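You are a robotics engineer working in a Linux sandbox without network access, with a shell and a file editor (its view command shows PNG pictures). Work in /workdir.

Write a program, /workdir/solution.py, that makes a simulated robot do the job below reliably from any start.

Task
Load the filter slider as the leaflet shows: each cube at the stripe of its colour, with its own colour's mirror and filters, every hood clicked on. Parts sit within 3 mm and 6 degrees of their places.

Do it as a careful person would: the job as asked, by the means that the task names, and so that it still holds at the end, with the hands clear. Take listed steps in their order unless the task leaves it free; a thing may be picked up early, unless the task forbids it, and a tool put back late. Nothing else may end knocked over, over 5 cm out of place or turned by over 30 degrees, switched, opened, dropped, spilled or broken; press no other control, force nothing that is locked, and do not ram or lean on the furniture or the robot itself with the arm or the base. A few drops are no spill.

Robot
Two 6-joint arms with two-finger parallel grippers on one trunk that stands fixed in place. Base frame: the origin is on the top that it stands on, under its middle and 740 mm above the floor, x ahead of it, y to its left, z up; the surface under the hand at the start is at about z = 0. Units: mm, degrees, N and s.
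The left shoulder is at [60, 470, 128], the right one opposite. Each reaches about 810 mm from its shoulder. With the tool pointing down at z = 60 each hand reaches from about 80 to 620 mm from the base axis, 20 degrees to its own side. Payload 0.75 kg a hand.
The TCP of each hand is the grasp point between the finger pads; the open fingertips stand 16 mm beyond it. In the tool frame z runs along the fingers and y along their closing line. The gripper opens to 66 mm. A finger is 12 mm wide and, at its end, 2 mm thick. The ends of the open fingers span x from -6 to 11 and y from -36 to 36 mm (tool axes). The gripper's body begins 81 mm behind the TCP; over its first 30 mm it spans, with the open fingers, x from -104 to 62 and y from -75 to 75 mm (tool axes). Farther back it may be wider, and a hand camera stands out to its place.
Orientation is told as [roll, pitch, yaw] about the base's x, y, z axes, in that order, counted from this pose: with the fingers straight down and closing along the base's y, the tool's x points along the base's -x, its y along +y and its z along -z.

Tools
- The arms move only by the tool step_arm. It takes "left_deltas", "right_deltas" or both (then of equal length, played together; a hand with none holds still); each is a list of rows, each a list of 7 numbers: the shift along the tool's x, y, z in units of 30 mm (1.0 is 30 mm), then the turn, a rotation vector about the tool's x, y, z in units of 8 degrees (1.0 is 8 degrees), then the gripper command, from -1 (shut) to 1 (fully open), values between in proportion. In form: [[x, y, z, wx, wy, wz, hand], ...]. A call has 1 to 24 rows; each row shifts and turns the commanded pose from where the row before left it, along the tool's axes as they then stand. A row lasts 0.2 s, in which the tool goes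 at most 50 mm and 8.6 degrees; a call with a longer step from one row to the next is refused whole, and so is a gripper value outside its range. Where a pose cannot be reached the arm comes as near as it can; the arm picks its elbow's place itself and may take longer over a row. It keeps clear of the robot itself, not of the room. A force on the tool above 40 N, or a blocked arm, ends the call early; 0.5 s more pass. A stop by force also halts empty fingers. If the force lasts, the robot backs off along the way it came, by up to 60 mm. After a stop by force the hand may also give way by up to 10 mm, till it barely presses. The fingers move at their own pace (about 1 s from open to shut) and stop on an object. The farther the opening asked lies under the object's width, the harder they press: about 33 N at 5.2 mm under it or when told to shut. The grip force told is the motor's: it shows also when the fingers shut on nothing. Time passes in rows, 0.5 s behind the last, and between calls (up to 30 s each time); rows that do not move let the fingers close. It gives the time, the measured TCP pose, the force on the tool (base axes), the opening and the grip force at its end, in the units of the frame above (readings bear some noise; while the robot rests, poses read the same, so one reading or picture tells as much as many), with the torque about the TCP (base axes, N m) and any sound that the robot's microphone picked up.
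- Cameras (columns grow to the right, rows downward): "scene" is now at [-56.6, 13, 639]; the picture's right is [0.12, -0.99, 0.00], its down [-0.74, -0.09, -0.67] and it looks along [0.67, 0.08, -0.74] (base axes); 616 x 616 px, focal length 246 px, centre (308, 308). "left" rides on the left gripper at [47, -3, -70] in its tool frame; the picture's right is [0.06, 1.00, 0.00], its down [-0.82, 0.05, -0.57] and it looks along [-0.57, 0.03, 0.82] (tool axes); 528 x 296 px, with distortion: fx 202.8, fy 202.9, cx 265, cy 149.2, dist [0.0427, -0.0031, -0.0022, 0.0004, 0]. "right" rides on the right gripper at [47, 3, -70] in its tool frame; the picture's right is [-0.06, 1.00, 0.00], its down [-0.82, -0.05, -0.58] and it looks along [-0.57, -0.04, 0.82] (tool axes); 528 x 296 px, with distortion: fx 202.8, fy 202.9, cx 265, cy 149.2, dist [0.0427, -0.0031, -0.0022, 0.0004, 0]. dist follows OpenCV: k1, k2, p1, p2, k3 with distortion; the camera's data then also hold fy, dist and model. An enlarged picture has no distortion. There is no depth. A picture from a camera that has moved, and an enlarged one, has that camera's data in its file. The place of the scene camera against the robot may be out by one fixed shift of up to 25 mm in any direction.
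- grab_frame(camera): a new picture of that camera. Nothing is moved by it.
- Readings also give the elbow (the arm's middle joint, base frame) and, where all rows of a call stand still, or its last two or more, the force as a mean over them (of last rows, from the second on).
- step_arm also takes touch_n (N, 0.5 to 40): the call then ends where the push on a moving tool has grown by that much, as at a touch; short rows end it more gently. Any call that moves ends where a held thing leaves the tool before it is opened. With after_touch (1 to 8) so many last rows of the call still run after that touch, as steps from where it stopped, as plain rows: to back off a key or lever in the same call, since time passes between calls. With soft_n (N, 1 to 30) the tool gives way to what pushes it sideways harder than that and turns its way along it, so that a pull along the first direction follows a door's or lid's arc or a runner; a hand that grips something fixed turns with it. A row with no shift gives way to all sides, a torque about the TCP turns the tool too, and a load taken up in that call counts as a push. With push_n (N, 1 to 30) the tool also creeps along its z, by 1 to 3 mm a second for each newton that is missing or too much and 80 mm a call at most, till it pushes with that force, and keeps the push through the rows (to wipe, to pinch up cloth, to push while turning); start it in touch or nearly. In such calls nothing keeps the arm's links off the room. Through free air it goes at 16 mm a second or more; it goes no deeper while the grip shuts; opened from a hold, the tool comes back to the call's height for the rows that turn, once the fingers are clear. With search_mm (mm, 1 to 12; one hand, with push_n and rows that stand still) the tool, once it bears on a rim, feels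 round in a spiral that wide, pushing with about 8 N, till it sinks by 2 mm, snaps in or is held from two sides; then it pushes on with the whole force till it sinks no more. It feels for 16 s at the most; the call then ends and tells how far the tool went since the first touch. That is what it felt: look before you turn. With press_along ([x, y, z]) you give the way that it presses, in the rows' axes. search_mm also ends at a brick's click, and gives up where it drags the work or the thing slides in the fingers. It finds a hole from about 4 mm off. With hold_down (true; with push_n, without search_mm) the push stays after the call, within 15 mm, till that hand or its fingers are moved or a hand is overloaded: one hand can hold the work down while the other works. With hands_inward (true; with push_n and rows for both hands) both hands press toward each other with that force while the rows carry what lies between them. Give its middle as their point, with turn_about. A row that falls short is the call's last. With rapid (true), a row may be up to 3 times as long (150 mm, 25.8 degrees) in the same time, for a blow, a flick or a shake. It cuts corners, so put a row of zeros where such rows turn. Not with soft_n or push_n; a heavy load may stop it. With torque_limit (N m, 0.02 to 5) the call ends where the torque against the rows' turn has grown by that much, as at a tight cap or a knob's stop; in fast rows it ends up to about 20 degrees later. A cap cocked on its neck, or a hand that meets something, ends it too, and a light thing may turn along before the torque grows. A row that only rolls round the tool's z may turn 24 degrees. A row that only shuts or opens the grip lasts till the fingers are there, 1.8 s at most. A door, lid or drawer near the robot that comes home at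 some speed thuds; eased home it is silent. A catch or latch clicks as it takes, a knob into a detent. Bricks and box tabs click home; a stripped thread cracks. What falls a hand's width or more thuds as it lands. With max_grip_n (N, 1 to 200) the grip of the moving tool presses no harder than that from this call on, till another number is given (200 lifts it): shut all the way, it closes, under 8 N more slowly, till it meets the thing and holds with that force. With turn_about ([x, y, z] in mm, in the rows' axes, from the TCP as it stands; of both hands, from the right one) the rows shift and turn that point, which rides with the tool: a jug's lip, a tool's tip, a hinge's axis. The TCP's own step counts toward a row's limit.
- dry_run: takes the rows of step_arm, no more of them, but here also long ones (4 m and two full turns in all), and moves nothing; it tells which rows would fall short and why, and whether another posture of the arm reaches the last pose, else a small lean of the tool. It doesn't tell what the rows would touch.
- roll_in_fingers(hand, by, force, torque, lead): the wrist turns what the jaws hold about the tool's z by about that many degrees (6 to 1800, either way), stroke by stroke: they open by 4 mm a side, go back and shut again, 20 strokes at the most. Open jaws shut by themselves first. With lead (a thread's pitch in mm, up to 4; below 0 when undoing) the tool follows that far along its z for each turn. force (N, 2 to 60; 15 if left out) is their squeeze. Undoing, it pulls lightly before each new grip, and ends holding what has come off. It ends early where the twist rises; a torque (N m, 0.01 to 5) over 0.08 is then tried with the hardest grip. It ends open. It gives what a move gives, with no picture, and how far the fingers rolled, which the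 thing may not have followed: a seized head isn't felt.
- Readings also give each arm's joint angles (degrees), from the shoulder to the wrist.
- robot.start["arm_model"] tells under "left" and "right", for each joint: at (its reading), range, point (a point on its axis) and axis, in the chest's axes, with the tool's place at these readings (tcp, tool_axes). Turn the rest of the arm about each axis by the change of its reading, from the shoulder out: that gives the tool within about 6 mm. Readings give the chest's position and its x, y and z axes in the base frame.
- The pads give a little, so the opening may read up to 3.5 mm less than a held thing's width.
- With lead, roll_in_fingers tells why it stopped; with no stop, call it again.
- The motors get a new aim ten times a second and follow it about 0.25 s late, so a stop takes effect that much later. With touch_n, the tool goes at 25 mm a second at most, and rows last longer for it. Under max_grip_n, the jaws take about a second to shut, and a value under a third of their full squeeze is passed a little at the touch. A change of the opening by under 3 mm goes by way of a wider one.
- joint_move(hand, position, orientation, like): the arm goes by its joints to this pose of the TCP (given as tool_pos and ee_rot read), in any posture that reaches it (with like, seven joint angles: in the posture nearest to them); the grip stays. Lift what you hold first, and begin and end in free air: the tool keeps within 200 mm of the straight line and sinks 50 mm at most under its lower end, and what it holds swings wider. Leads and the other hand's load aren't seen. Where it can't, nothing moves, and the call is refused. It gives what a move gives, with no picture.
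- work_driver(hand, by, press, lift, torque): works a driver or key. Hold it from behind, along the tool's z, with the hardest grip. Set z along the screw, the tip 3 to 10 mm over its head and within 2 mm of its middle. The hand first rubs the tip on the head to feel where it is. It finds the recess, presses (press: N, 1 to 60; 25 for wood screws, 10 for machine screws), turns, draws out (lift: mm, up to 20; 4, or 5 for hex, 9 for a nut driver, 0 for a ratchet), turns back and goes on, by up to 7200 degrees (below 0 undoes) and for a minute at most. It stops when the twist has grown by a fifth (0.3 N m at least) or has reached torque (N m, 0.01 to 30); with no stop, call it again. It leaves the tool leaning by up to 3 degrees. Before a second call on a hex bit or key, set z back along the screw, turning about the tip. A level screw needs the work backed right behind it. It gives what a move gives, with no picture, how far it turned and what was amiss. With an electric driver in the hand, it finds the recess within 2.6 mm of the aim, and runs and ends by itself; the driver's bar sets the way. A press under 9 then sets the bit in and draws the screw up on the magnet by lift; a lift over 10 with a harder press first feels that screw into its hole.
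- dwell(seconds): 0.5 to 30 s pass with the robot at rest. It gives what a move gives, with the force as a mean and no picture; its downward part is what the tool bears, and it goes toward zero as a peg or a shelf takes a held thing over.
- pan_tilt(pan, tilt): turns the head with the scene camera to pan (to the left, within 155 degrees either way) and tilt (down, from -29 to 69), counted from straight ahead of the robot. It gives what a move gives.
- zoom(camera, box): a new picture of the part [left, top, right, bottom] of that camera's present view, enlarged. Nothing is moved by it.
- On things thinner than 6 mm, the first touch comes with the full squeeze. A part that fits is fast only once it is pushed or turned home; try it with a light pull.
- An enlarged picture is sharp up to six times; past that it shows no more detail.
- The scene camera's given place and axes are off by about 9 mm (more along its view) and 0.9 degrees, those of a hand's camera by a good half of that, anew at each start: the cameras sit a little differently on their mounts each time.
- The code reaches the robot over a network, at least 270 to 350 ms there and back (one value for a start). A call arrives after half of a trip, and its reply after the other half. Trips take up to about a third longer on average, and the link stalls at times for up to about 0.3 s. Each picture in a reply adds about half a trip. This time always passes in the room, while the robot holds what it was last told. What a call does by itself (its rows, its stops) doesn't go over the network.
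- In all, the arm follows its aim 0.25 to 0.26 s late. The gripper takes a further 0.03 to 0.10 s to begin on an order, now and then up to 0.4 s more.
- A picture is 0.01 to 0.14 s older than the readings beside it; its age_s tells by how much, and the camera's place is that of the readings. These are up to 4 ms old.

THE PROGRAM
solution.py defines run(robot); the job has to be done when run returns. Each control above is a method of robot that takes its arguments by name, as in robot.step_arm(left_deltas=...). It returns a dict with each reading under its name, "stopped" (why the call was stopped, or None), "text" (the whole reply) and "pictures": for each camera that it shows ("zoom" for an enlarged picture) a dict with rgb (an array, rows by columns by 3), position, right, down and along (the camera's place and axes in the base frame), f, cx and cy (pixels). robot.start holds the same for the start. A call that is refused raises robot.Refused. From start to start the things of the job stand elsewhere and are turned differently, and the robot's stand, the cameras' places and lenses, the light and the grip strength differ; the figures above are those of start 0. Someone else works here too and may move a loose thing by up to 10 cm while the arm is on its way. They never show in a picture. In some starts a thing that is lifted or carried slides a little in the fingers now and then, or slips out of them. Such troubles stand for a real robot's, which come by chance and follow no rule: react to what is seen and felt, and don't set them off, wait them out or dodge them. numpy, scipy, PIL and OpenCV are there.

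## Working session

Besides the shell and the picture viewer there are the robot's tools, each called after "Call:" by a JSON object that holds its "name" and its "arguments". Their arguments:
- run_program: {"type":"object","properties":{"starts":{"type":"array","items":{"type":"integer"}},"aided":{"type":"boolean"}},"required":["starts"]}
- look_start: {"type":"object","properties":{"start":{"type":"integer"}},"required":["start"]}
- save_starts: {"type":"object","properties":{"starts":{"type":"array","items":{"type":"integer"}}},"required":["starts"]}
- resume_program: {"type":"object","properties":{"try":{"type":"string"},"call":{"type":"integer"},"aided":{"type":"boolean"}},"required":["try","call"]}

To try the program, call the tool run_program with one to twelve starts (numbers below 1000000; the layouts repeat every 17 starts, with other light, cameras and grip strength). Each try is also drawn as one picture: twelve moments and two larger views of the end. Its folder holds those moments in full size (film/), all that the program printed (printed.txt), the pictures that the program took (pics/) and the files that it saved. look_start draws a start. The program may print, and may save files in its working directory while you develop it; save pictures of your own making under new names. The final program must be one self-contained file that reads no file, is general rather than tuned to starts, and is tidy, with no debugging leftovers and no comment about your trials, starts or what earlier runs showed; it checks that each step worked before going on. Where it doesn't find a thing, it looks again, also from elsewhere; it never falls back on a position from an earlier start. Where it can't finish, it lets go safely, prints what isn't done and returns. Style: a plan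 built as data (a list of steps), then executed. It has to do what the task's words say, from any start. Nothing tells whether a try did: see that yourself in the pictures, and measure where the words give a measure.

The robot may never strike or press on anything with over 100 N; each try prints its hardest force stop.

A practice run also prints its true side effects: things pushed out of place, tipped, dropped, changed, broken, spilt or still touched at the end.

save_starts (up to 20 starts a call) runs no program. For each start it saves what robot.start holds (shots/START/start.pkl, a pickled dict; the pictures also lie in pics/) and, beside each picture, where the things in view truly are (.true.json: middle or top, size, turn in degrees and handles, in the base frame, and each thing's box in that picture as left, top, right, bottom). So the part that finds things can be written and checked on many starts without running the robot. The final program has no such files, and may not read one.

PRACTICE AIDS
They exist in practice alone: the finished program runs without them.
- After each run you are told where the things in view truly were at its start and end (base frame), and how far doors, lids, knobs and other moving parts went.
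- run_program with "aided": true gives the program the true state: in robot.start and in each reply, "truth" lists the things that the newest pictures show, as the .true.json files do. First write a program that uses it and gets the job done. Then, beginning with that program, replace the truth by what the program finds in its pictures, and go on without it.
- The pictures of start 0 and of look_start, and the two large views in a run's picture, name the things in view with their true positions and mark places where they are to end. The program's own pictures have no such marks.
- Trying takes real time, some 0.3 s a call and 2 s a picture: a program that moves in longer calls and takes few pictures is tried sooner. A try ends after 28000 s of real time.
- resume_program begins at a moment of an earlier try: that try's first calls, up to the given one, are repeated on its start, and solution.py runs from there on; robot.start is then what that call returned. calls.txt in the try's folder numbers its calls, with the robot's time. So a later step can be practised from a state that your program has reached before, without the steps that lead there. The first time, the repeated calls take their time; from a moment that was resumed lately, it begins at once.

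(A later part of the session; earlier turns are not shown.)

```bash
cd /workdir; cat src/g_plan.py
```

```text
# ---------------------------------------------------------------- choosing grips and ways

Grip = namedtuple('Grip', 'tip width opening release cost proper')
Leg = namedtuple('Leg', 'arm grip host seat cost')
LENS = (43, 0, -84)
PLANNED_STRETCH = 584.0
RELAY_COST, HANDOVER_COST = 1.6, 7.0


@functools.cache
def proper_grips(kind):
    """The ways to hold a part for seating it: the fingertips' pose in its frame, its width there, and the openings.

    A grip that puts the camera straight above the part costs extra, as the part's sides do not show then.
    """
    if kind in OPTICS:
        thickness = OPTICS[kind][1]
        pinches = [(yaw, 32.7, thickness, 22, 11, 0.0) for yaw in (0, 180)]
        pinches += [(yaw, 33, 16, 30, 22, 0.7) for yaw in (90, 270)]
    else:
        pinches = [(yaw, 13 if kind == 'cube' else 6.5, 56, 66, 66, 0.0) for yaw in (0, 90, 180, 270)]
    grips = []
    for (yaw, height, *sizes, cost), tilt in itertools.product(pinches, steps_within(32, 8)):
        tip = flat(0, 0, yaw, height + 5 * np.sin(abs(tilt) * DEG)) @ turn('y', tilt) @ DOWN
        overhead = max(0.0, 1 - norm(apply(tip, LENS)[:2]) / 30)
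        grips.append(Grip(tip, *sizes, cost + 1.5 * overhead, True))
    return grips


@functools.cache
def rescue_grips(kind):
    """The ways to pick up a part however it lies, all round each place where it can be pinched; deep ones first."""
    if kind in OPTICS:
        width, thickness = OPTICS[kind]
        pinches = [(flat(0, 0, 90, z), width, 180, abs(z - 13) / 20) for z in (7, 13, 21)]
        pinches += [(shift(side * (width / 2 - 4), 0, 5) @ turn('y', 135 * side), thickness, 60, 0.2)
                    for side in (1, -1)]
        pinches += [(flat(0, 0, 90, 38), 16, 90, 0.5), (shift(z=38), thickness, 90, 0.2),
                    (shift(z=OPTIC_TOP / 2) @ turn('x', 90), OPTIC_TOP, 180, 0.5)]
    else:
        pinches = [(flat(0, 0, yaw, 13), 56, 180, 0.0) for yaw in (0, 90)]
    depths = {5: 0.0, 2: 0.5, 1: 0.9, 0: 1.5} if kind in OPTICS else {0: 0.0, -7: 1.0}
    return sorted((Grip(frame @ turn('y', tilt) @ DOWN @ turn('z', roll) @ shift(z=depth), size, size + 10, size + 10,
                        cost + depths[depth], False)
                   for (frame, size, span, cost), roll, depth in itertools.product(pinches, (0, 180), depths)
                   for tilt in steps_within(span, 15)[span == 180:]), key=lambda grip: grip.cost)


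def partners(grip, others):
    """Those of the other grips for which a second hand has room beside this one, at an angle that the arms make."""
    hand = hand_hull(grip.width, grip.opening)
    for other in others:
        where = inv(grip.tip) @ other.tip
        if 55 < lean_of(where) < 135 and hand.gap_to(hand_hull(other.width, other.opening), where) > 4:
            yield other


class Planner:
    """Chooses how to move one thing (or an empty hand) among all the others as they stand now."""

    def __init__(self, world, thing=None, failed=()):
        self.world, self.thing, self.failed = world, thing, failed
        self.room = Shape()
        self.room.add(ROBOT.shape, np.eye(4))
        for other in world.loose():
            if other is not thing:
                self.room.add(world.whole(other, thing), other.pose)
        if world.waiting:
            self.room.add(hand_hull(round(world.waiting.gap)), world.waiting.pose)

    def gap(self, shape, where):
        """The least distance between a shape at a pose and the things in the room, the table included."""
        return min(apply(where, shape.points)[:, 2].min(), self.room.gap_to(shape, where))

    def tightness(self, arm, tip, gap, rise):
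        """How near a pose of the fingertips is to the arm's limits and to things; infinite if it is beyond them."""
        stretch = norm(wrist_from(arm.side, shift(z=rise) @ tip))
        if stretch > PLANNED_STRETCH:
            return np.inf
        q = inverse(arm.side, tip)
        travel = np.minimum(q - JOINT_RANGE[0], JOINT_RANGE[1] - q).min()
        if travel < 8:
            return np.inf
        fingers, palm = self.gap(finger_hull(gap), tip), self.gap(hand_hull(), tip)
        if fingers < 1.5 or palm < 3:
            return np.inf
        tight = np.clip([1 - fingers / 8, 1 - palm / 35, 1 - travel / 25, (stretch - 555) / 40], 0, None)
        return tight ** 2 @ (1.0, 2.0, 1.0, 0.5) + (q[5] / 600) ** 2

    def strain(self, arm, tip, gap, rise):
        """How awkward it is to bring the fingertips down to a pose; infinite if it cannot be done."""
        lean = 180 - lean_of(tip)
        return np.inf if lean > 55 else (lean / 20) ** 2 + self.tightness(arm, tip, gap, rise)

    def mistrust(self, arm, grip):
        """The extra cost of a grip like those of the legs that have failed."""
        return sum(leg.arm is arm and norm(log(inv(leg.grip.tip) @ grip.tip)[3:]) < 12 * DEG
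                   for leg in self.failed) ** 2 / 2

    def holds(self, grips, where, taking):
        """All arms and grips that can take the thing at a pose, or leave it there, with their strain."""
        options = [(self.strain(arm, where @ grip.tip, grip.opening if taking else grip.release, 25 if taking else 40)
                    + grip.cost + self.mistrust(arm, grip), arm, grip) for arm in self.world.arms for grip in grips]
        return sorted((option for option in options if option[0] < np.inf), key=lambda option: option[0])

    def cheapest(self, holds, where, taking):
        """The least total strain of these holds when they are also used at another pose."""
        best = (np.inf, None, None)
        for cost, arm, grip in holds:
            if cost + ((180 - lean_of(where @ grip.tip)) / 20) ** 2 < best[0]:
                cost += self.strain(arm, where @ grip.tip, grip.opening if taking else grip.release, 40)
                best = min(best, (cost, arm, grip), key=lambda option: option[0])
        return best

    def free_spots(self, count):
        """Clear places on the table; those that both arms reach come first."""
        grid = np.array([(x, y, 10.0) for x in range(110, 420, 20) for y in range(-400, 420, 20)])
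        space = self.room.distances(grid)
        far = np.max([np.linalg.norm(grid[:, :2] - shoulder[:2], axis=1) for shoulder in SHOULDERS.values()], axis=0)
        found = []
        for k in np.argsort(np.maximum(far, 540) - 1.5 * np.minimum(space, 75)):
            if space[k] > 52 and len(found) < count and all(norm(grid[k, :2] - spot) > 45 for spot in found):
                found.append(grid[k, :2])
        return found

    def rests(self):
        """Where the thing may wait between two grips: host (None for the table), pose there, and the cost of that."""
        slight = self.thing.kind in OPTICS
        if slight:
            yield self.world.rack, self.thing.home, RELAY_COST
        for spot, yaw in itertools.product(self.free_spots(8), range(0, 180, 30)):
            yield None, flat(*spot, yaw), RELAY_COST + 3 * slight

    def seating(self, start, host, seat, doubt=0.0):
        """The first leg of the best way to a seat with one of these holds: straight there, or to a rest."""
        cost, arm, grip = self.cheapest(start, host.pose @ seat, False)
        best = Leg(arm, grip, host, seat, cost + doubt)
        finish = self.holds(proper_grips(self.thing.kind), host.pose @ seat, False)
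        for rest_host, rest, extra in self.rests() if start and finish else ():
            if start[0][0] + extra + finish[0][0] >= best.cost:
                break
            where = rest if rest_host is None else rest_host.pose @ rest
            cost, arm, grip = self.cheapest(start, where, False)
            if cost + extra + finish[0][0] < best.cost:
                cost += extra + self.cheapest(finish, where, True)[0]
                best = min(best, Leg(arm, grip, rest_host, rest, cost), key=lambda leg: leg.cost)
        return best

    def pick(self, host, seat):
        """The first leg for a thing that is not held; where no proper grip will do, it only picks the thing up."""
        kind = self.thing.kind
        best = self.seating(self.holds(proper_grips(kind), self.thing.pose, True), host, seat)
        rescues = self.holds(rescue_grips(kind), self.thing.pose, True) if best.cost > HANDOVER_COST else []
        for cost, arm, grip in rescues:
            if cost + HANDOVER_COST < best.cost:
                cost += HANDOVER_COST * (1 if any(partners(grip, proper_grips(kind))) else 1.6)
                best = min(best, Leg(arm, grip, arm, None, cost), key=lambda leg: leg.cost)
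        return best

    def carry(self, arm, grip, host, seat):
        """The next leg for a held thing: toward its seat or else, with that hand as the host, to the other hand."""
        held = grip._replace(tip=inv(self.thing.local) @ shift(z=-1.5))
        best = self.seating([(0.0, arm, held)] if grip.proper else [], host, seat, self.mistrust(arm, held))
        return best if best.cost < np.inf else self.handover(arm, held, host.pose @ seat)

    def handover(self, giver, held, goal):
        """The best leg to a proper grip of the other hand or, failing that, to one that leaves room for such a grip."""
        taker, kind = self.world.other(giver), self.thing.kind
        grips = list(partners(held, proper_grips(kind))) or list(itertools.islice(
            (grip for grip in partners(held, rescue_grips(kind)) if any(partners(grip, proper_grips(kind)))), 16))
        best, fingers = Leg(taker, None, giver, None, np.inf), Body(finger_shape(held.width), held.tip)
        for grip in grips:
            cost = grip.cost + self.mistrust(taker, grip) + ((lean_of(inv(held.tip) @ grip.tip) - 85) / 35) ** 2
            cost += 4 * hidden(SHAPES[kind].points, apply(grip.tip @ shift(z=-30), LENS), [fingers]).mean()
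            cost += min(self.strain(taker, goal @ grip.tip, grip.release, 40), 4.0) if grip.proper else 0
            for where in self.meetings(giver, held, grip) if cost < best.cost else ():
                total = cost + self.tightness(giver, where @ held.tip, held.opening, 0)
                for back in (0, 90):
                    if total < best.cost:
                        total += self.tightness(taker, where @ grip.tip @ shift(z=-back), grip.opening, 0)
                best = min(best, Leg(taker, grip, giver, where, total), key=lambda leg: leg.cost)
        return best

    @staticmethod
    def meetings(giver, held, grip):
        """Poses of a thing in the air at which two hands that hold it stand in a V, each on its own side."""
        given, taken = held.tip[:3, 2], grip.tip[:3, 2]
        up, across = -(given + taken), (taken - given) * np.sign(SHOULDERS[giver.side][1])
        up, across = up / norm(up), across / norm(across)
        frame = pose((held.tip[:3, 3] + grip.tip[:3, 3]) / 2, np.column_stack([np.cross(across, up), across, up]))
        for x, z, yaw, pitch in itertools.product((250, 300), (200, 260), (0, -25, 25), (0, -25, 25)):
            yield flat(x, 0, yaw, z) @ turn('y', pitch) @ inv(frame)

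    def outlooks(self, arm, tip):
        """Poses to look from: this one, and those beside it that can be reached. Each failure turns the list by one."""
        poses = [pose(tip[:3, :3] @ aside * (1, 1, 0)) @ tip for aside in ((0, 45, 0), (0, -45, 0), (40, 0, 0))]
        poses = [tip] + [other for other in poses if self.tightness(arm, other, arm.opening, 0) < np.inf]
        return [poses[(k + len(self.failed)) % len(poses)] for k in range(2)]

    def viewpoints(self, arms, above, yaws, aside):
        """For each yaw, the handiest of the empty hands and its pose for looking at what is below a point."""
        best = []
        for yaw in yaws:
            options = []
            for arm, tilt in itertools.product(arms, (0, -15, 15, -30, 30)):
                tip = flat(*above[:2], yaw, above[2]) @ turn('y', tilt) @ DOWN @ shift(aside)
                effort = np.abs(inverse(arm.side, tip) - arm.joints) @ (3, 1, 1, 1, 1, 1) / 120
                options.append((np.inf if self.world.held(arm) else self.strain(arm, tip, 66, 0) + effort, arm, tip))
            best.append(min(options, key=lambda option: option[0]))
        return [(arm, tip) for cost, arm, tip in sorted(best, key=lambda option: option[0]) if cost < np.inf]

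    def circuit(self, spot):
        """One empty hand, and its poses all round a place on the table in the order in which its wrist turns."""
        yaws = np.arange(0, 360, 72) + 25 * len(self.failed)
        views = max((self.viewpoints([arm], (*spot, 115), yaws, 70) for arm in self.world.arms), key=len)
        return sorted(views, key=lambda view: inverse(view[0].side, view[1])[5])

    def rested(self, where):
        """A measured pose of the thing, squared up if it is nearly square, and set on what lies under it."""
        middle = apply(where, (0, 0, MIDDLES[self.thing.kind]))
        axis = where[:3, np.abs(where[2, :3]).argmax()]
        if abs(axis[2]) > np.cos(4 * DEG):
            where = pose(middle) @ exp(np.r_[0, 0, 0, np.cross(axis, (0, 0, axis[2]))]) @ pose(-middle) @ where
        lifts = steps_within(8, 0.25)
        gaps = np.array([self.gap(SHAPES[self.thing.kind], shift(z=lift) @ where) for lift in lifts])
        clear = gaps > min(gaps[-1] - 0.2, 0)
        return where if clear[0] or gaps[-1] < -2.5 else shift(z=lifts[clear.argmax()]) @ where

    def way(self, arm, goal, margin):
        """Stops on a way to a pose: up, over by the lowest way that keeps the margin, and down."""
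        hand, held = Shape(), self.world.held(arm)
        hand.add(hand_hull(arm.opening), np.eye(4))
        if held:
            hand.add(SHAPES[held.kind], held.local)
        start, best = arm.pose, (-np.inf, None)
        for height, back in itertools.product(range(60, 260, 20), (0, 90, 180)):
            up, over = (leaned(arm.side, shift(z=max(0.0, height - tip[2, 3])) @ tip) for tip in (start, goal))
            stops = [up, over]
            if back:
                middle = between(arm.side, up, over, [0.5])[0]
                stops.insert(1, leaned(arm.side, shift(max(-back, 150 - middle[0, 3])) @ middle))
            gap = np.inf
            for a, b in zip(stops, stops[1:]):
                for tip in between(arm.side, a, b, np.linspace(0, 1, 13)):
                    if gap > best[0]:
                        gap = min(gap, self.gap(hand, tip))
            if gap > best[0] + 2:
                best = (gap, stops + [goal])
            if gap >= margin:
                break
        return best[1]
```

```bash
cd /workdir; cat src/h_job.py
```

```text
# ---------------------------------------------------------------- the job

Step = namedtuple('Step', 'kind colour')
PLAN = [Step(kind, colour) for kind in ('cube', 'mirror', 'narrow filter', 'wide filter', 'hood') for colour in COLOURS]
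Rim = namedtuple('Rim', 'height probes')
RIMS = {'slider': [Rim(5, [6])], 'rack': [Rim(13, [6, 12])], 'cube': [Rim(30, [6, 15])]}
HOOD_RIMS = [Rim(21, [6]), Rim(6, [6])]
HOVER = 11
ALIGNED = spread(0.6, 0.6, 2.2, 1.0, 1.0, 0.8)
SEATED = spread(2.0, 2.0, 1.8, 4.0, 4.0, 4.0)
NUDGES = np.array([(0, 0), (0, 0), (1, 0), (-1, 0), (0, 0.8), (0, -0.8)])
MOST_TROUBLES, MOST_MOVES = 10, 40


class Job:
    """Carries out the steps, and sorts things out when one goes wrong."""

    def __init__(self, robot):
        self.robot = robot
        self.world = World(robot)
        self.survey = None
        self.busy = None
        self.grip = None
        self.failed = []

    # ------------------------------------------------------------ getting about and looking round

    def planner(self, thing=None):
        return Planner(self.world, thing, self.failed)

    def begin(self):
        """Parks the arms, measures their cameras and surveys the table; what is not seen is looked at anew."""
        world = self.world
        for arm in world.arms:
            arm.anchor(max(0.0, 240 - arm.pose[2, 3]))
            arm.move(parking(arm))
        for arm in world.arms:
            for yaw in (30, -30, 60, 0):
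                if arm.find_fingers():
                    break
                arm.move(parking(arm) @ turn('z', yaw))
            else:
                raise Trouble(f'the {arm.side} fingers do not show in their camera')
        for pan, tilt in ((0, 48), (8, 44), (-8, 52)):
            self.robot.pan_tilt(pan=pan, tilt=tilt)
            self.survey = Survey(world, None)
            if all(thing in self.survey.found for thing in (world.slider, world.rack, world.leaflet)):
                return self.survey.read_colours()
        raise Trouble('the slider, the rack or the leaflet does not show')

    def use(self, arm):
        """Parks the arm that worked last, unless it is this one."""
        if self.busy not in (arm, None):
            self.travel(self.busy, parking(self.busy))
        self.busy = arm

    def travel(self, arm, goal, margin=20.0):
        goal = leaned(arm.side, goal)
        for stop in self.planner().way(arm, goal, margin):
            if np.abs(log(inv(arm.pose) @ stop) / spread(4, 4, 4, 2, 2, 2)).max() > 1:
                arm.move(stop)

    def approach(self, arm, thing, tip, view=0):
        """Brings the hand to where it has a good view of a thing that it is to reach at the pose `tip`."""
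        self.use(arm)
        doubt = 2 * self.world.unsure(arm, thing)[2]
        self.travel(arm, self.planner().outlooks(arm, tip @ shift(z=-doubt))[view], 18 + doubt)

    def inspect(self, thing):
        """Looks at a thing that was put in its seat, from other sides too if it does not seem to be home."""
        corners, sightings = thing.corners(), []
        above = (*corners.mean(0)[:2], corners[:, 2].max() + 30)
        yaws = yaw_of(thing.pose) + np.arange(45, 360, 90)
        for arm, tip in self.planner().viewpoints(self.world.arms, above, yaws, 35)[:3]:
            arm.opening = 66.0
            self.approach(arm, thing, tip)
            off = self.world.see_seated(arm, thing)
            if off is not None and is_small(off):
                thing.checked = True
                return
            sightings += [] if off is None else [off]
        if len(sightings) < 2:
            thing.lose()
            raise Trouble(f'the {thing} does not show in its seat')
        thing.local, thing.checked = thing.local @ sightings[-1], True

    def hunt(self, thing):
        """Seeks a lost part with a hand's camera: where its colour shows anew, where it was last, and on its cube."""
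        world = self.world
        last = np.array([300.0, 0.0]) if thing.local is None else thing.pose[:2, 3]
        leads = new_spots(world, self.survey.picture, thing, world.chart.local)
        leads = sorted(leads + [last], key=lambda spot: norm(spot - last) or 130)
        leads += [cube.pose[:2, 3] for cube in world.named('cube', thing.colour) if not cube.lost]
        visited, best = [], Body(None, np.eye(4))
        while leads and len(visited) < 8 and best.share < SURELY_FOUND:
            spot = leads.pop(0)
            views = [] if any(norm(spot - other) < 25 for other in visited) else self.planner().circuit(spot)
            if views:
                visited.append(spot)
                arm = views[0][0]
                hunt, arm.opening = Hunt(world, arm, thing, spot), 66.0
                self.use(arm)
                for _, tip in views:
                    self.travel(arm, tip)
                    hunt.look()
                    leads += new_spots(world, arm.picture(box=[0, 0, *arm.lens.size]), thing)
                best = likeliest([best, hunt.best()])
        if best.share < FOUND:
            raise Trouble(f'the {thing} is not in sight')
        world.place(thing, self.planner(thing).rested(best.pose))

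    # ------------------------------------------------------------ taking and leaving

    def grasp(self, arm, thing, grip, up):
        """Comes down on a thing from the direction `up`, looking thrice on the way, and closes the fingers on it."""
        world = self.world
        above = (thing.corners() - (thing.pose @ grip.tip)[:3, 3]).dot(up).max() + 4

        def at(height):
            return pose(height * up) @ seen @ grip.tip

        arm.opening, seen = 66.0 if thing.parent is None else grip.opening, thing.pose
        for view in (1, 0) if thing.kind in OPTICS and thing.parent is None else (0,):
            self.approach(arm, thing, at(above + 55) @ shift(20), view)
            seen = world.see(arm, thing, None if thing.parent is None else thing.corners(60))
        arm.opening = grip.opening
        arm.move(leaned(arm.side, at(above + 12)), 20)
        seen = world.see(arm, thing, thing.corners(12, seen), seen)
        arm.reach(at(above), 10, spread(1, 1, 2.5 if grip.proper else 1.2, 1.2, 1.2, 1))
        seen = world.see(arm, thing, thing.corners(12, seen), seen)
        arm.reach(at(0), 8, spread(1.2, 0.8, 1.2 if grip.proper else 0.7, 1.2, 1.2, 1))
        arm.grip(0.0)
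        if not grip.width - 3.6 < arm.gap < grip.width + 1.5:
            width = arm.gap
            arm.grip(grip.opening)
            raise Trouble(f'the fingers closed to {width} mm on the {thing}')
        slack = log(inv(at(0)) @ arm.pose) * (1, 0, 1, 1, 1, 0)
        thing.parent, thing.local, self.grip = arm, inv(grip.tip @ exp(slack)), grip
        thing.checked = thing.clicked = False

    def take(self, arm, thing, grip):
        closing = (thing.pose @ grip.tip)[:3, 1]
        up = (0, 0, 1) - closing[2] * closing
        self.grasp(arm, thing, grip, up / norm(up))
        arm.move(leaned(arm.side, shift(z=40) @ arm.pose), 8, free=False)
        self.world.check_held(arm)

    def hand_over(self, giver, taker, thing, grip, where):
        """Holds the thing out at a pose, where the other hand takes it."""
        world, given = self.world, self.grip
        self.use(giver)
        self.travel(giver, where @ inv(thing.local))
        world.check_held(giver)
        in_hand = thing.local
        world.put(thing, thing.pose, FALLEN)
        world.waiting, self.busy = giver, taker
        try:
            self.grasp(taker, thing, grip, -(thing.pose @ grip.tip)[:3, 2])
            giver.grip(given.release)
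        finally:
            if thing.parent is None:
                thing.parent, thing.local = giver, in_hand
            world.waiting, self.busy = thing.parent, world.other(thing.parent)
            try:
                self.busy.move(self.busy.pose @ shift(z=-60), 10)
                self.use(thing.parent)
            finally:
                world.waiting = None
        world.check_held(taker)

    def lower(self, arm, thing, where, pace, free=False):
        arm.move(where @ inv(thing.local), pace, free)

    def insert(self, arm, thing, host, seat):
        """Lines the held thing up over each rim of its seat in turn, pushes it home and lets go."""
        world = self.world
        rims = HOOD_RIMS if thing.kind == 'hood' else RIMS[host.kind]
        top = rims[0].height

        def at(height, aside=(0, 0)):
            return seen @ seat @ shift(*aside, height)

        def look(first=False):
            round_seat = thing.corners(45, at(0)) if first else thing.corners(16, at(top))[:4]
            where = world.see(arm, host, np.r_[thing.corners(4), round_seat], None if first else seen)
            if norm(log(inv(planned) @ thing.local)[3:]) > 15 * DEG:
                raise Trouble(f'the {thing} has swung in the fingers')
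            return where

        seen, planned = host.pose, thing.local
        self.approach(arm, host, at(top + 40) @ inv(thing.local))
        seen = look(first=True)
        arm.move(leaned(arm.side, at(top + 20) @ inv(thing.local)), 20)
        seen, arm.heard = look(), False
        for rim, probes in rims:
            drift, hover = np.zeros(2), rim + (HOVER if thing.kind in OPTICS else 5)
            for nudge in NUDGES:
                aside = nudge - drift
                self.lower(arm, thing, at(hover, aside), 6, True)
                for _ in range(4):
                    arm.settle(at(hover, aside), ALIGNED, thing.local, 8)
                    seen = look()
                    if np.abs(log(inv(at(hover, aside)) @ thing.pose) / ALIGNED).max() < 1.3:
                        break
                for depth in probes:
                    self.lower(arm, thing, at(rim - depth, aside), 2.5)
                    seen = look() if depth == probes[0] else seen
                    reached = (inv(at(rim, aside)) @ thing.pose)[:3, 3]
                    if reached[2] > 1 - depth / 2:
                        break
                else:
                    break
                drift = np.clip(0.6 * reached[:2], -1.2, 1.2)
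                if thing.kind in OPTICS and abs(reached[2]) > 2:
                    # Seen edge on, a slide in the fingers hardly shows; where the foot met the rim tells it.
                    thing.local = inv(arm.pose) @ shift(z=-np.clip(reached[2], -2, 8)) @ thing.pose
            else:
                raise Trouble(f'the {thing} does not go into its place')
        self.push_home(arm, thing, at(0))
        self.let_go(arm, thing, host, seat)

    def push_home(self, arm, thing, where):
        """Pushes the held thing onto its seat; a hood harder and harder until it clicks."""
        for press in (3, 6, 9, 12) if thing.kind == 'hood' else (1,):
            self.lower(arm, thing, where @ shift(z=-press), 3)
            if arm.heard:
                break
        thing.clicked = arm.heard

    def press_again(self, thing):
        """Presses once more on a hood that sits right but was not heard; if it gives no click now, it had caught."""
        host, seat = thing.parent, thing.local
        for _, arm, grip in self.planner(thing).holds(proper_grips(thing.kind), thing.pose, True)[:1]:
            self.grasp(arm, thing, grip, np.array([0.0, 0.0, 1.0]))
            arm.heard = False
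            self.push_home(arm, thing, thing.pose)
            thing.clicked = True
            self.let_go(arm, thing, host, seat)

    def lay(self, arm, thing, where):
        self.use(arm)
        self.travel(arm, shift(z=30) @ where @ inv(thing.local))
        self.world.check_held(arm)
        self.lower(arm, thing, shift(z=6) @ where, 8, True)
        self.lower(arm, thing, shift(z=-2) @ where, 3)
        self.let_go(arm, thing, None, where)

    def let_go(self, arm, thing, host, seat):
        if host is None:
            self.world.place(thing, seat)
        else:
            thing.parent, thing.local = host, seat
        arm.relax()
        arm.grip(self.grip.release)
        arm.move(leaned(arm.side, shift(z=36) @ arm.pose), 8, free=False)

    # ------------------------------------------------------------ steps

    def seat_for(self, step):
        if step.kind == 'cube':
            return self.world.slider, self.world.pockets[step.colour]
        return self.world.named('cube', step.colour)[0], HOOD_SEAT if step.kind == 'hood' else SLOTS[step.kind]

    def part_for(self, step):
        """The step's part. Of the hoods: the one that is there or held already, else a fallen one, else the nearest."""
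        if step.kind != 'hood':
            return self.world.named(*step)[0]
        cube = self.seat_for(step)[0]
        hoods = [hood for hood in self.world.named('hood') if hood.parent is cube or not isinstance(hood.parent, Thing)]
        return min(hoods, key=lambda hood: (hood.parent is None, hood.standing,
                                            0 if hood.lost else norm((hood.pose - cube.pose)[:3, 3])))

    def is_seated(self, step):
        thing, (host, seat) = self.part_for(step), self.seat_for(step)
        return thing.parent is host and thing.checked and is_small(inv(seat) @ thing.local)

    def is_done(self, step):
        return self.is_seated(step) and (step.kind != 'hood' or self.part_for(step).clicked)

    def advance(self, step):
        """Does the next thing that brings the step's part nearer to its seat."""
        thing, (host, seat) = self.part_for(step), self.seat_for(step)
        arm = thing.parent if isinstance(thing.parent, Arm) else None
        lost = [other for other in self.world.things if other.lost]
        if lost and not arm:
            return self.hunt(lost[0])
        if thing.parent is host and not thing.checked:
            return self.inspect(thing)
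        if self.is_seated(step):
            return self.press_again(thing)
        leg = self.planner(thing).carry(arm, self.grip, host, seat) if arm else self.planner(thing).pick(host, seat)
        if leg.cost == np.inf:
            raise Trouble(f'there is no way to bring the {thing} to its place')
        try:
            if not arm:
                self.take(leg.arm, thing, leg.grip)
            if leg.host is None:
                self.lay(leg.arm, thing, leg.seat)
            elif isinstance(leg.host, Thing):
                self.insert(leg.arm, thing, leg.host, leg.seat)
            elif leg.host is not leg.arm:
                self.hand_over(leg.host, leg.arm, thing, leg.grip, leg.seat)
        except Trouble:
            self.failed.append(leg)
            raise

    def regroup(self, step):
        """Backs off upward, notes what has left the hand, parks and looks at the table anew."""
        arm, (host, seat) = self.busy, self.seat_for(step)
        if arm:
            thing = self.world.held(arm)
            over_seat = thing and norm((thing.pose - host.pose @ seat)[:2, 3]) < 12
            arm.move(leaned(arm.side, shift(z=40) @ arm.pose), 8, free=False)
            if thing and arm.gap < 0.4 * self.grip.width:
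                if over_seat:
                    thing.parent, thing.local = host, seat
                else:
                    thing.lose()
            self.use(None)
            arm.anchor()
        self.survey = Survey(self.world, self.survey.picture.eye)

    def do(self, step):
        """Works at a step until it is seen to be done; tells whether it is."""
        troubles, troubled, self.failed = 0, False, []
        for _ in range(MOST_MOVES):
            try:
                if troubled:
                    self.regroup(step)
                    troubled = False
                self.advance(step)
            except (Trouble, self.robot.Refused) as trouble:
                print(f'{step.colour} {step.kind}: {trouble}')
                troubles, troubled = troubles + 1, True
            if self.is_done(step) or troubles > MOST_TROUBLES:
                break
        return self.is_done(step)

    def finish(self):
        """Sets down on a free spot what a hand still holds, and parks."""
        for arm in self.world.arms:
            thing = self.world.held(arm)
            if thing and arm.gap > 0.4 * self.grip.width:
                planner, lowest = self.planner(thing), apply(thing.pose, SHAPES[thing.kind].points)[:, 2].min()
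                rests = [shift(*(spot - thing.pose[:2, 3]), -lowest) @ thing.pose for spot in planner.free_spots(20)]
                strains = [planner.tightness(arm, rest @ inv(thing.local), 66, 40) for rest in rests]
                self.lay(arm, thing, rests[np.argmin(strains)])
        self.use(None)


def is_small(offset):
    return np.abs(log(offset) / SEATED).max() < 1


def parking(arm):
    return shift(260, 1.1 * SHOULDERS[arm.side][1], 290) @ DOWN


def run(robot):
    job, left = Job(robot), list(PLAN)
    try:
        job.begin()
        while left and job.do(left[0]):
            left.pop(0)
        job.finish()
    except (Trouble, robot.Refused) as trouble:
        print(trouble)
    print('Not done: ' + ', '.join(f'{colour} {kind}' for kind, colour in left) if left else 'The slider is loaded.')
```

```bash
cd /workdir; cat src/f_survey.py; cat dev/hooks.py dev/exp7.py dev/build.py; cat tmp/brief.sh; ps aux | grep python | head
```

```text
# ---------------------------------------------------------------- the view from the scene camera

TABLE = np.stack(np.meshgrid(np.arange(-30.0, 720, 3), np.arange(-620.0, 620, 3), indexing='ij'), -1)
ROBOT = Body(robot_shape(), np.eye(4), matched=False, margin=12.0)
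SEARCH_AREAS = {'slider': ((270, 80), 240, np.arange(0, 360, 5)), 'rack': ((320, 320), 270, np.arange(-180, 0, 5)),
                'leaflet': ((500, 100), 330, steps_within(30, 3))}


def overview(robot):
    """The table in one large picture, pieced together from enlarged ones brought to the same brightness."""
    whole = robot.grab_frame(camera='scene')['pictures']['scene']['rgb']
    side, tiles, gains = len(whole) // 4, [], []
    for top, left in itertools.product(range(side, 4 * side, side), range(0, 4 * side, side)):
        tiles.append(enlarged(robot, 'scene', (left, top, left + side, top + side)))
        small = cv2.resize(tiles[-1].rgb, (side, side), interpolation=cv2.INTER_AREA) + 1.0
        part = whole[top:top + side, left:left + side] + 1.0
        usable = np.maximum(small, part).max(2) < 245
        gains.append(np.median((part / small)[usable]) if usable.any() else 1.0)
    even = [cv2.convertScaleAbs(tile.rgb, alpha=gain / max(gains)) for tile, gain in zip(tiles, gains)]
    picture = tiles[0]
    picture.rgb = np.vstack([np.hstack(even[k:k + 4]) for k in (0, 4, 8)])
    picture.size = np.array(picture.rgb.shape[1::-1])
    return picture


def tints(rgb):
    """How far red, green and blue each stand out above the other two; over 1 counts as that colour."""
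    return rgb / (np.maximum(np.roll(rgb, 1, -1), np.roll(rgb, 2, -1)) + 5) / (1.3, 1.1, 1.1)


def coloured(picture, rgb, colour):
    """Which of these values from a picture have this colour (None: are dark)."""
    tint = tints(rgb)
    if colour:
        return tint[..., COLOURS.index(colour)] > 1
    return (rgb.max(-1) < 0.55 * np.median(picture.rgb.max(-1))) & (tint.max(-1) < 1)


def grown(mask, radius):
    """A mask grown by so many pixels; a negative radius shrinks it."""
    if radius < 0:
        return ~grown(~mask, -radius)
    return cv2.distanceTransform((~mask).astype(np.uint8), cv2.DIST_L2, 5) <= radius


def filled_in(mask, radius):
    return grown(grown(mask, radius), -radius)


def spots(picture, covers, thing, height):
    """Places over the table, best first, where a patch has the colour and size of a thing and is none of the covers."""
    size = 20 if thing.kind in OPTICS else 56
    points = np.dstack([TABLE, np.full(TABLE.shape[:2], float(height))])
    eye = picture.eye[:3, 3]
    mask = coloured(picture, picture.colours(points), thing.colour)
    mask[mask] = ~hidden(eye + (points[mask] - eye) * eye[2] / (eye[2] - height), eye, covers)
    mask = mask if thing.colour else filled_in(mask, 9)
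    inner, outer = (cv2.GaussianBlur(mask.astype(np.float32), (0, 0), size / part) for part in (9, 4))
    filled = inner - outer
    for _ in range(6):
        best = np.unravel_index(filled.argmax(), filled.shape)
        if filled[best] > 0.12:
            yield TABLE[best]
        filled[np.linalg.norm(TABLE - TABLE[best], axis=-1) < 0.8 * size] = 0


def rack_with_tabs():
    shape, tab = Shape(), Shape(2.0)
    tab.block(rectangle(16, 6), OPTIC_SHOULDER, OPTIC_TOP, foot=0)
    shape.add(SHAPES['rack'], np.eye(4))
    for place in RACK_PLACES:
        shape.add(tab, place)
    return shape


class Survey:
    """One look at the whole table, which puts all that is loose on the chart."""

    def __init__(self, world, eye):
        self.world = world
        self.picture = overview(world.robot)
        self.picture.eye = self.picture.told if eye is None else eye
        self.levelled = eye is not None
        self.found = {}
        for thing in [thing for thing in world.things if thing.parent is None]:
            body = self.stays(thing) or (self.fixture(thing) if thing.kind in SEARCH_AREAS else self.part(thing))
            thing.lost = body is None and (thing.lost or thing.kind not in SEARCH_AREAS)
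            if body:
                self.found[thing] = body
                if eye is None and thing.kind != 'leaflet':
                    self.level()
        for thing, body in self.found.items():
            world.place(thing, body.pose, charted=True)

    def covers(self):
        return [ROBOT] + [Body(body.shape, body.pose, matched=False, margin=2.0) for body in self.found.values()]

    def search(self, thing, where, radius, variants, step, shape=None):
        """The best fit of a thing round a pose; a coarse search is followed by a fine one."""
        body = Body(shape or self.world.whole(thing), where, spread(5, 5, 3 if self.levelled else 20, 1, 1, 4))
        corners = np.concatenate([thing.corners(0, where @ variant) for variant in variants])
        part = self.picture.part(np.concatenate([corners + aside for aside in lifted(circle(radius + 25), 0)]))
        locate(part, body, [body] + self.covers(), disc(radius, step), variants, step, 5)
        if step > 3:
            where = flat(*body.pose[:2, 3], yaw_of(body.pose)) if self.levelled else body.pose
            return self.search(thing, where, 14, [turn('z', yaw) for yaw in steps_within(6, 2)], 2.5, shape)
        taken = any(norm(body.pose[:3, 3] - other.pose[:3, 3]) < 20 for other in self.found.values())
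        return body if body.share > 0.6 and body.seen > 30 and not taken else None

    def stays(self, thing):
        """The thing, if it is still where it was."""
        if thing.lost or not thing.standing:
            return None
        body = self.search(thing, inv(self.world.chart.local) @ thing.pose, 9, [np.eye(4)], 3.0)
        return body if body and body.share > 0.75 else None

    def fixture(self, thing):
        middle, radius, yaws = SEARCH_AREAS[thing.kind]
        if thing.local is not None:
            last = inv(self.world.chart.local) @ thing.pose
            middle, radius, yaws = last[:2, 3], 140, yaw_of(last) + steps_within(60, 4)
        shape = rack_with_tabs() if thing.kind == 'rack' and not self.world.pockets else None
        return self.search(thing, shift(*middle), radius, [turn('z', yaw) for yaw in yaws], 7.0, shape)

    def part(self, thing):
        """A cube or a hood that stands anywhere on the table; what may have toppled is left to the hands' cameras."""
        if thing.kind in OPTICS or not thing.standing:
            return None
        yaws, best = np.arange(0, SYMMETRIES[thing.kind], 7.5), None
        for spot in spots(self.picture, self.covers(), thing, 22):
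            body = self.search(thing, shift(*spot), 24, [turn('z', yaw) for yaw in yaws], 3.0)
            if body and (best is None or body.share > best.share):
                best = body
            if best and best.share > 0.8:
                break
        return best

    def level(self):
        """Corrects the camera's height and tilt so that what was found stands on the table."""
        eye = self.picture.eye[:3, 3]
        table = Body(None, pose(eye), spread(0.01, 0.01, 15, 1, 1, 0.001))
        bodies = []
        for body in self.found.values():
            foot = eye + (body.pose[:3, 3] - eye) * eye[2] / (eye[2] - body.pose[2, 3])
            bodies.append(Body(body.shape, flat(*(foot - eye)[:2], yaw_of(body.pose), -eye[2]),
                               spread(20, 20, 0.05, 0.01, 0.01, 3), table))
        part = self.picture.part(np.concatenate([thing.corners(20, body.pose) for thing, body in self.found.items()]))
        fit([part], [table] + bodies, (6, 4, 2.5, 1.5, 1.0, 0.7))
        back = pose(eye) @ inv(table.pose)
        self.picture.eye, self.levelled = back @ self.picture.eye, True
        for body, levelled in zip(self.found.values(), bodies):
            body.local = back @ levelled.pose

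    def tint_along(self, a, b, where):
        """The mean tints along a line, given in the frame `where`."""
        return tints(self.picture.colours(apply(where, np.linspace(a, b, 20)))).mean(0)

    def read_colours(self):
        """Reads the stripes' colours, and which optic stands in which place of the rack."""
        world = self.world
        slider, rack = self.found[world.slider].pose, self.found[world.rack].pose
        stripes = [self.tint_along((-18, 0, 0), (18, 0, 0), slider @ pocket @ STRIPE) for pocket in POCKETS]
        for k, colour in zip(*linear_sum_assignment(stripes, maximize=True)):
            world.pockets[COLOURS[colour]] = POCKETS[k]
        scores = []
        for place in RACK_PLACES:
            bodies = [Body(SHAPES[kind], rack @ place, spread(0.7, 0.7, 0.7, 0.5, 0.5, 0.5)) for kind in OPTICS]
            for body in bodies:
                fit([self.picture], [body, Body(SHAPES['rack'], rack, matched=False)], (1.5, 1.0, 0.7, 0.5))
            tint = self.tint_along((-6, 0, 40), (6, 0, 40), rack @ place)
            scores.append([body.share + 2 * (k == tint.argmax()) for body in bodies for k in range(3)])
        optics = list(itertools.product(OPTICS, COLOURS))
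        for place, optic in zip(*linear_sum_assignment(scores, maximize=True)):
            world.things.append(Thing(*optics[optic], RACK_PLACES[place], world.rack))
# ---- dev hooks
import sys as _sys; _sys.path.insert(0,'/workdir/dev')
import devlog as _dl, os as _os
np.set_printoptions(precision=2,suppress=True,linewidth=200)
_last={}; _n=[0]
_print=print; _txt=[]
def print(*a,**k):
    if not _txt: _txt.append(open('dev.txt','w'))
    _print(*a,**k,file=_txt[0],flush=True)
    if a and isinstance(a[0],str) and a[0][:1].isalpha(): _print('t=%d'%_last.get('t',0),*a,**k)
_fit0=fit
def fit(pictures,bodies,*a,**k):
    _fit0(pictures,bodies,*a,**k); _last['fit']=(pictures[0],bodies)
def _draw(pic,bodies,scale=1.5,text=''):
    im=cv2.resize(pic.rgb,None,fx=scale,fy=scale,interpolation=cv2.INTER_CUBIC)
    for b in bodies:
        if not b.matched: continue
        i,l,uv,n,side=edge_samples(pic,b,bodies)
        if not len(i): continue
        off,tr=seek_edges(pic,uv,n,side,3)
        for p,o,t in zip(uv,off,tr):
            cv2.circle(im,tuple(np.rint(((p+.5)*scale-.5)*16).astype(int)),16,(255,255,0) if t>.25 and abs(o)<1.1 else (255,0,255),-1,cv2.LINE_AA,4)
    for c,w in (((0,0,0),3),((255,255,255),1)): cv2.putText(im,text,(4,16),0,.5,c,w,cv2.LINE_AA)
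    return im
def _save(tag):
    if 'fit' not in _last: return
    _os.makedirs('ov',exist_ok=True); _n[0]+=1; pic,bodies=_last['fit']
    t='%d %s '%(_n[0],tag)+' '.join('%d/%d'%(b.found,b.seen) for b in bodies if b.matched)
    cv2.imwrite('ov/%03d.jpg'%_n[0],_draw(pic,bodies,text=t)[...,::-1],[cv2.IMWRITE_JPEG_QUALITY,88]); return t
def _tw(T): e=log(T); return np.r_[e[:3],e[3:]/DEG]
def _wrap(cls,name):
    f0=getattr(cls,name)
    def f(self,*a,**k):
        try: return f0(self,*a,**k)
        finally: print('     ',_save(name+' '+' '.join(str(x) for x in a if isinstance(x,Thing))),_state())
    setattr(cls,name,f)
def _snap(w):
    ix=lambda o:None if o is None else ('arm',w.arms.index(o)) if isinstance(o,Arm) else 'chart' if o is w.chart else w.things.index(o)
    return dict(arms=[{k:copy.deepcopy(v) for k,v in vars(a).items() if k not in('robot','lens','reply')} for a in w.arms],
        things=[dict(vars(t),parent=ix(t.parent)) for t in w.things],rows=[(ix(o),r) for o,r in w.rows.items()],doubt=w.doubt.copy(),chart=w.chart.local,pockets=w.pockets)
def _case(cls,name):
    f0=getattr(cls,name)
    def f(self,arm,thing,*a):
        self.robot.note('case',dict(fn=name,n=_n[0]+1,world=_snap(self),arm=self.arms.index(arm),thing=self.things.index(thing),args=a))
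        r=f0(self,arm,thing,*a)
        if name=='see_seated': print('     SEAT',None if r is None else _tw(r),thing.clicked,_last.get('beats'))
        return r
    setattr(cls,name,f)
_beats0=Body.beats
def _beats(self,o):
    _last['beats']='%d/%d vs %d/%d'%(self.found,self.seen,o.found,o.seen); return _beats0(self,o)
Body.beats=_beats
_held0=World.see_held
def _held(self,arm,picture):
    t=self.held(arm); b=t.local; _last['beats']=None
    try: return _held0(self,arm,picture)
    finally:
        d=_tw(inv(b)@t.local)
        if _last['beats'] or np.abs(d).max()>1.5: print('       HELD change',d,_last['beats'])
World.see_held=_held
for _m in ('see','see_seated'): _case(World,_m); _wrap(World,_m)
_send0=Arm.send
def _send(self,aims):
    b=self.joints.copy()
    try: _send0(self,aims)
    finally:
        _last['t']=self.reply['time']; _last['arm']=self
        self.robot.note('send',dict(side=self.side,aims=np.array(aims),before=b,after=self.joints.copy(),offsets=self.offsets.copy()))
        for l in self.reply['text'].split('\n'):
            if 'sound' in l or 'click' in l or 'heard' in l: print('    SOUND',l)
Arm.send=_send

def _state():
    a=_last['arm']; return 't %.0f gap %.1f F %s'%(a.reply['time'],a.gap,a.reply[a.side+'_force'])
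def _trace(cls,name,after=None):
    f0=getattr(cls,name)
    def f(self,*a,**k):
        print('  >',name,*[str(x) if isinstance(x,Thing) else x.side if isinstance(x,Arm) else '%s%s w %d'%('P' if x.proper else 'R',np.r_[x.tip[:3,3],x.tip[:3,2]].round(1),x.width) if isinstance(x,Grip) else ' '.join(x) if isinstance(x,Step) else '' for x in a],'t=%d'%_last.get('t',0))
        r=f0(self,*a,**k)
        if after: after(self,*a)
        return r
    setattr(cls,name,f)
_trace(Job,'do'); _trace(Job,'take',lambda s,arm,t,g:print('     held',_save('held'),_tw(g.tip@t.local),'gap',arm.gap,'offsets',arm.offsets))
_trace(Job,'hand_over',lambda s,g,arm,t,gr,w:print('     held',_save('held'),_tw(gr.tip@t.local),'gap',arm.gap,'offsets',arm.offsets)); _trace(Job,'hunt',lambda s,t:print('     FOUND',t,t.pose[:3,3],'up',t.pose[2,:3])); _trace(Job,'press_again'); _trace(Job,'insert'); _trace(Job,'lay'); _trace(Job,'inspect')
_trace(Job,'regroup',lambda s,st:print('     map',[(str(t),'lost' if t.lost else t.pose[:3,3].round().tolist()) for t in s.world.things if t.parent is None]))
_lower0=Job.lower
def _lower(self,arm,thing,where,*a):
    _lower0(self,arm,thing,where,*a); print('       lower miss',_tw(inv(where)@thing.pose),_state())
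Job.lower=_lower
_settle0=Arm.settle
def _settle(self,goal,tol,tool=np.eye(4),tries=6):
    t0=self.reply["time"]; _settle0(self,goal,tol,tool,tries); ok=np.abs(log(inv(goal)@self.pose@tool)/tol).max()<=1; print("       settle",ok,'%.0fs'%(self.reply['time']-t0),_tw(inv(goal)@self.pose@tool)); return ok
Arm.settle=_settle
_look0=Hunt.look
def _look(self):
    w=self.world; w.robot.note('look',dict(world=_snap(w),arm=w.arms.index(self.arm),thing=w.things.index(self.thing),spot=self.middle[:2],k=len(self.views))); _look0(self)
Hunt.look=_look
_best0=Hunt.best
def _best(self):
    import time; t0=time.process_time(); b=_best0(self); tr=self.arm.robot.grab_frame(camera=self.arm.side).get('truth',[]); mid=apply(b.pose,(0,0,SIZES[self.thing.kind][2]/2))
    tr=[(u['centre'],u['tilt']) for u in tr if self.thing.kind in u['name'] and norm(u['centre'][:2]-self.middle[:2])<60]
    self.world.robot.note('best',dict(truth=tr,pose=b.pose))
    ims=[_draw(p,[b],1,'%s %d/%d'%(self.thing,b.found,b.seen)) for p,_,_ in self.views]; _n[0]+=1; _os.makedirs('ov',exist_ok=True); _dl.sheet(ims,3,'ov/%03d.jpg'%_n[0])
    print('     HUNT',_n[0],self.middle[:2],len(self.views),'views %d/%d=%.2f'%(b.found,b.seen,b.share),mid,'tilt %.0f'%lean_of(b.pose),'truth',tr,'%.0fs'%(time.process_time()-t0)); return b
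Hunt.best=_best
_do1=Job.do
def _do(self,step):
    ok=_do1(self,step)
    if not ok:
        print('FAILED',step); self.finish()
        for t in [t for t in self.world.things if t.lost]:
            t.lost=False; t.parent=self.world.leaflet; t.local=shift(100); t.home=t.home if t.kind in OPTICS else None
    return ok or (step.kind!='cube' and not any(self.world.held(a) for a in self.world.arms))
Job.do=_do
_run0=run
_Robot=_dl.Recorder
def run(robot): _run0(_Robot(robot))
# ---- dev: cubes and hoods only; parts are turned over and dropped at their first take
PLAN=[s for s in PLAN if s.kind in ('cube','hood')]; MOST_TROUBLES=6
_rng=np.random.default_rng(); _had=set(); _take1=Job.take
def _take(self,arm,thing,grip):
    _take1(self,arm,thing,grip)
    first=id(thing) not in _had; _had.add(id(thing))
    if not first or _rng.random()>(1 if thing.kind=='hood' else 0.35): return
    pl=self.planner(thing)
    for k in range(200000):
        q=_rng.uniform((-70,-40,60,-92,60,-150),(70,50,160,92,110,150)); tip=forward(arm.side,q)
        if not(200<tip[0,3]<450 and abs(tip[1,3])<380 and 100<tip[2,3]<170 and abs(tip[2,1])<0.3): continue
        if lean_of(tip@thing.local)>(100 if k<100000 else 80) and pl.tightness(arm,tip,66,0)<1.5 and pl.room.distances(np.array([[*tip[:2,3],10.]]))[0]>60: break
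    else: print('NO DROP POSE'); return
    print('DROP',thing,'at',tip[:3,3],'lean %.0f'%lean_of(tip@thing.local))
    self.travel(arm,tip); arm.grip(66.0); arm.grip(0.0)
    raise Trouble('FAKE drop')
Job.take=_take
import sys,glob
src='\n\n'.join(open(f).read().rstrip('\n')+'\n' for f in sorted(glob.glob('/workdir/src/*.py')))
for f in sys.argv[1:]: src+='\n\n'+open(f).read()
open('/workdir/solution.py','w').write(src)
grep -hE "HUNT|FOUND|> (take|hand_over|lay|hunt|press)|held [0-9]|^[a-zA-Z]" runs/$1/dev.txt | sed -E 's/ +/ /g; s/offsets.*//' | cut -c1-${2:-190}
agent     7406  0.0  0.0   4320  2636 ?        S    01:58   0:00 grep python
```

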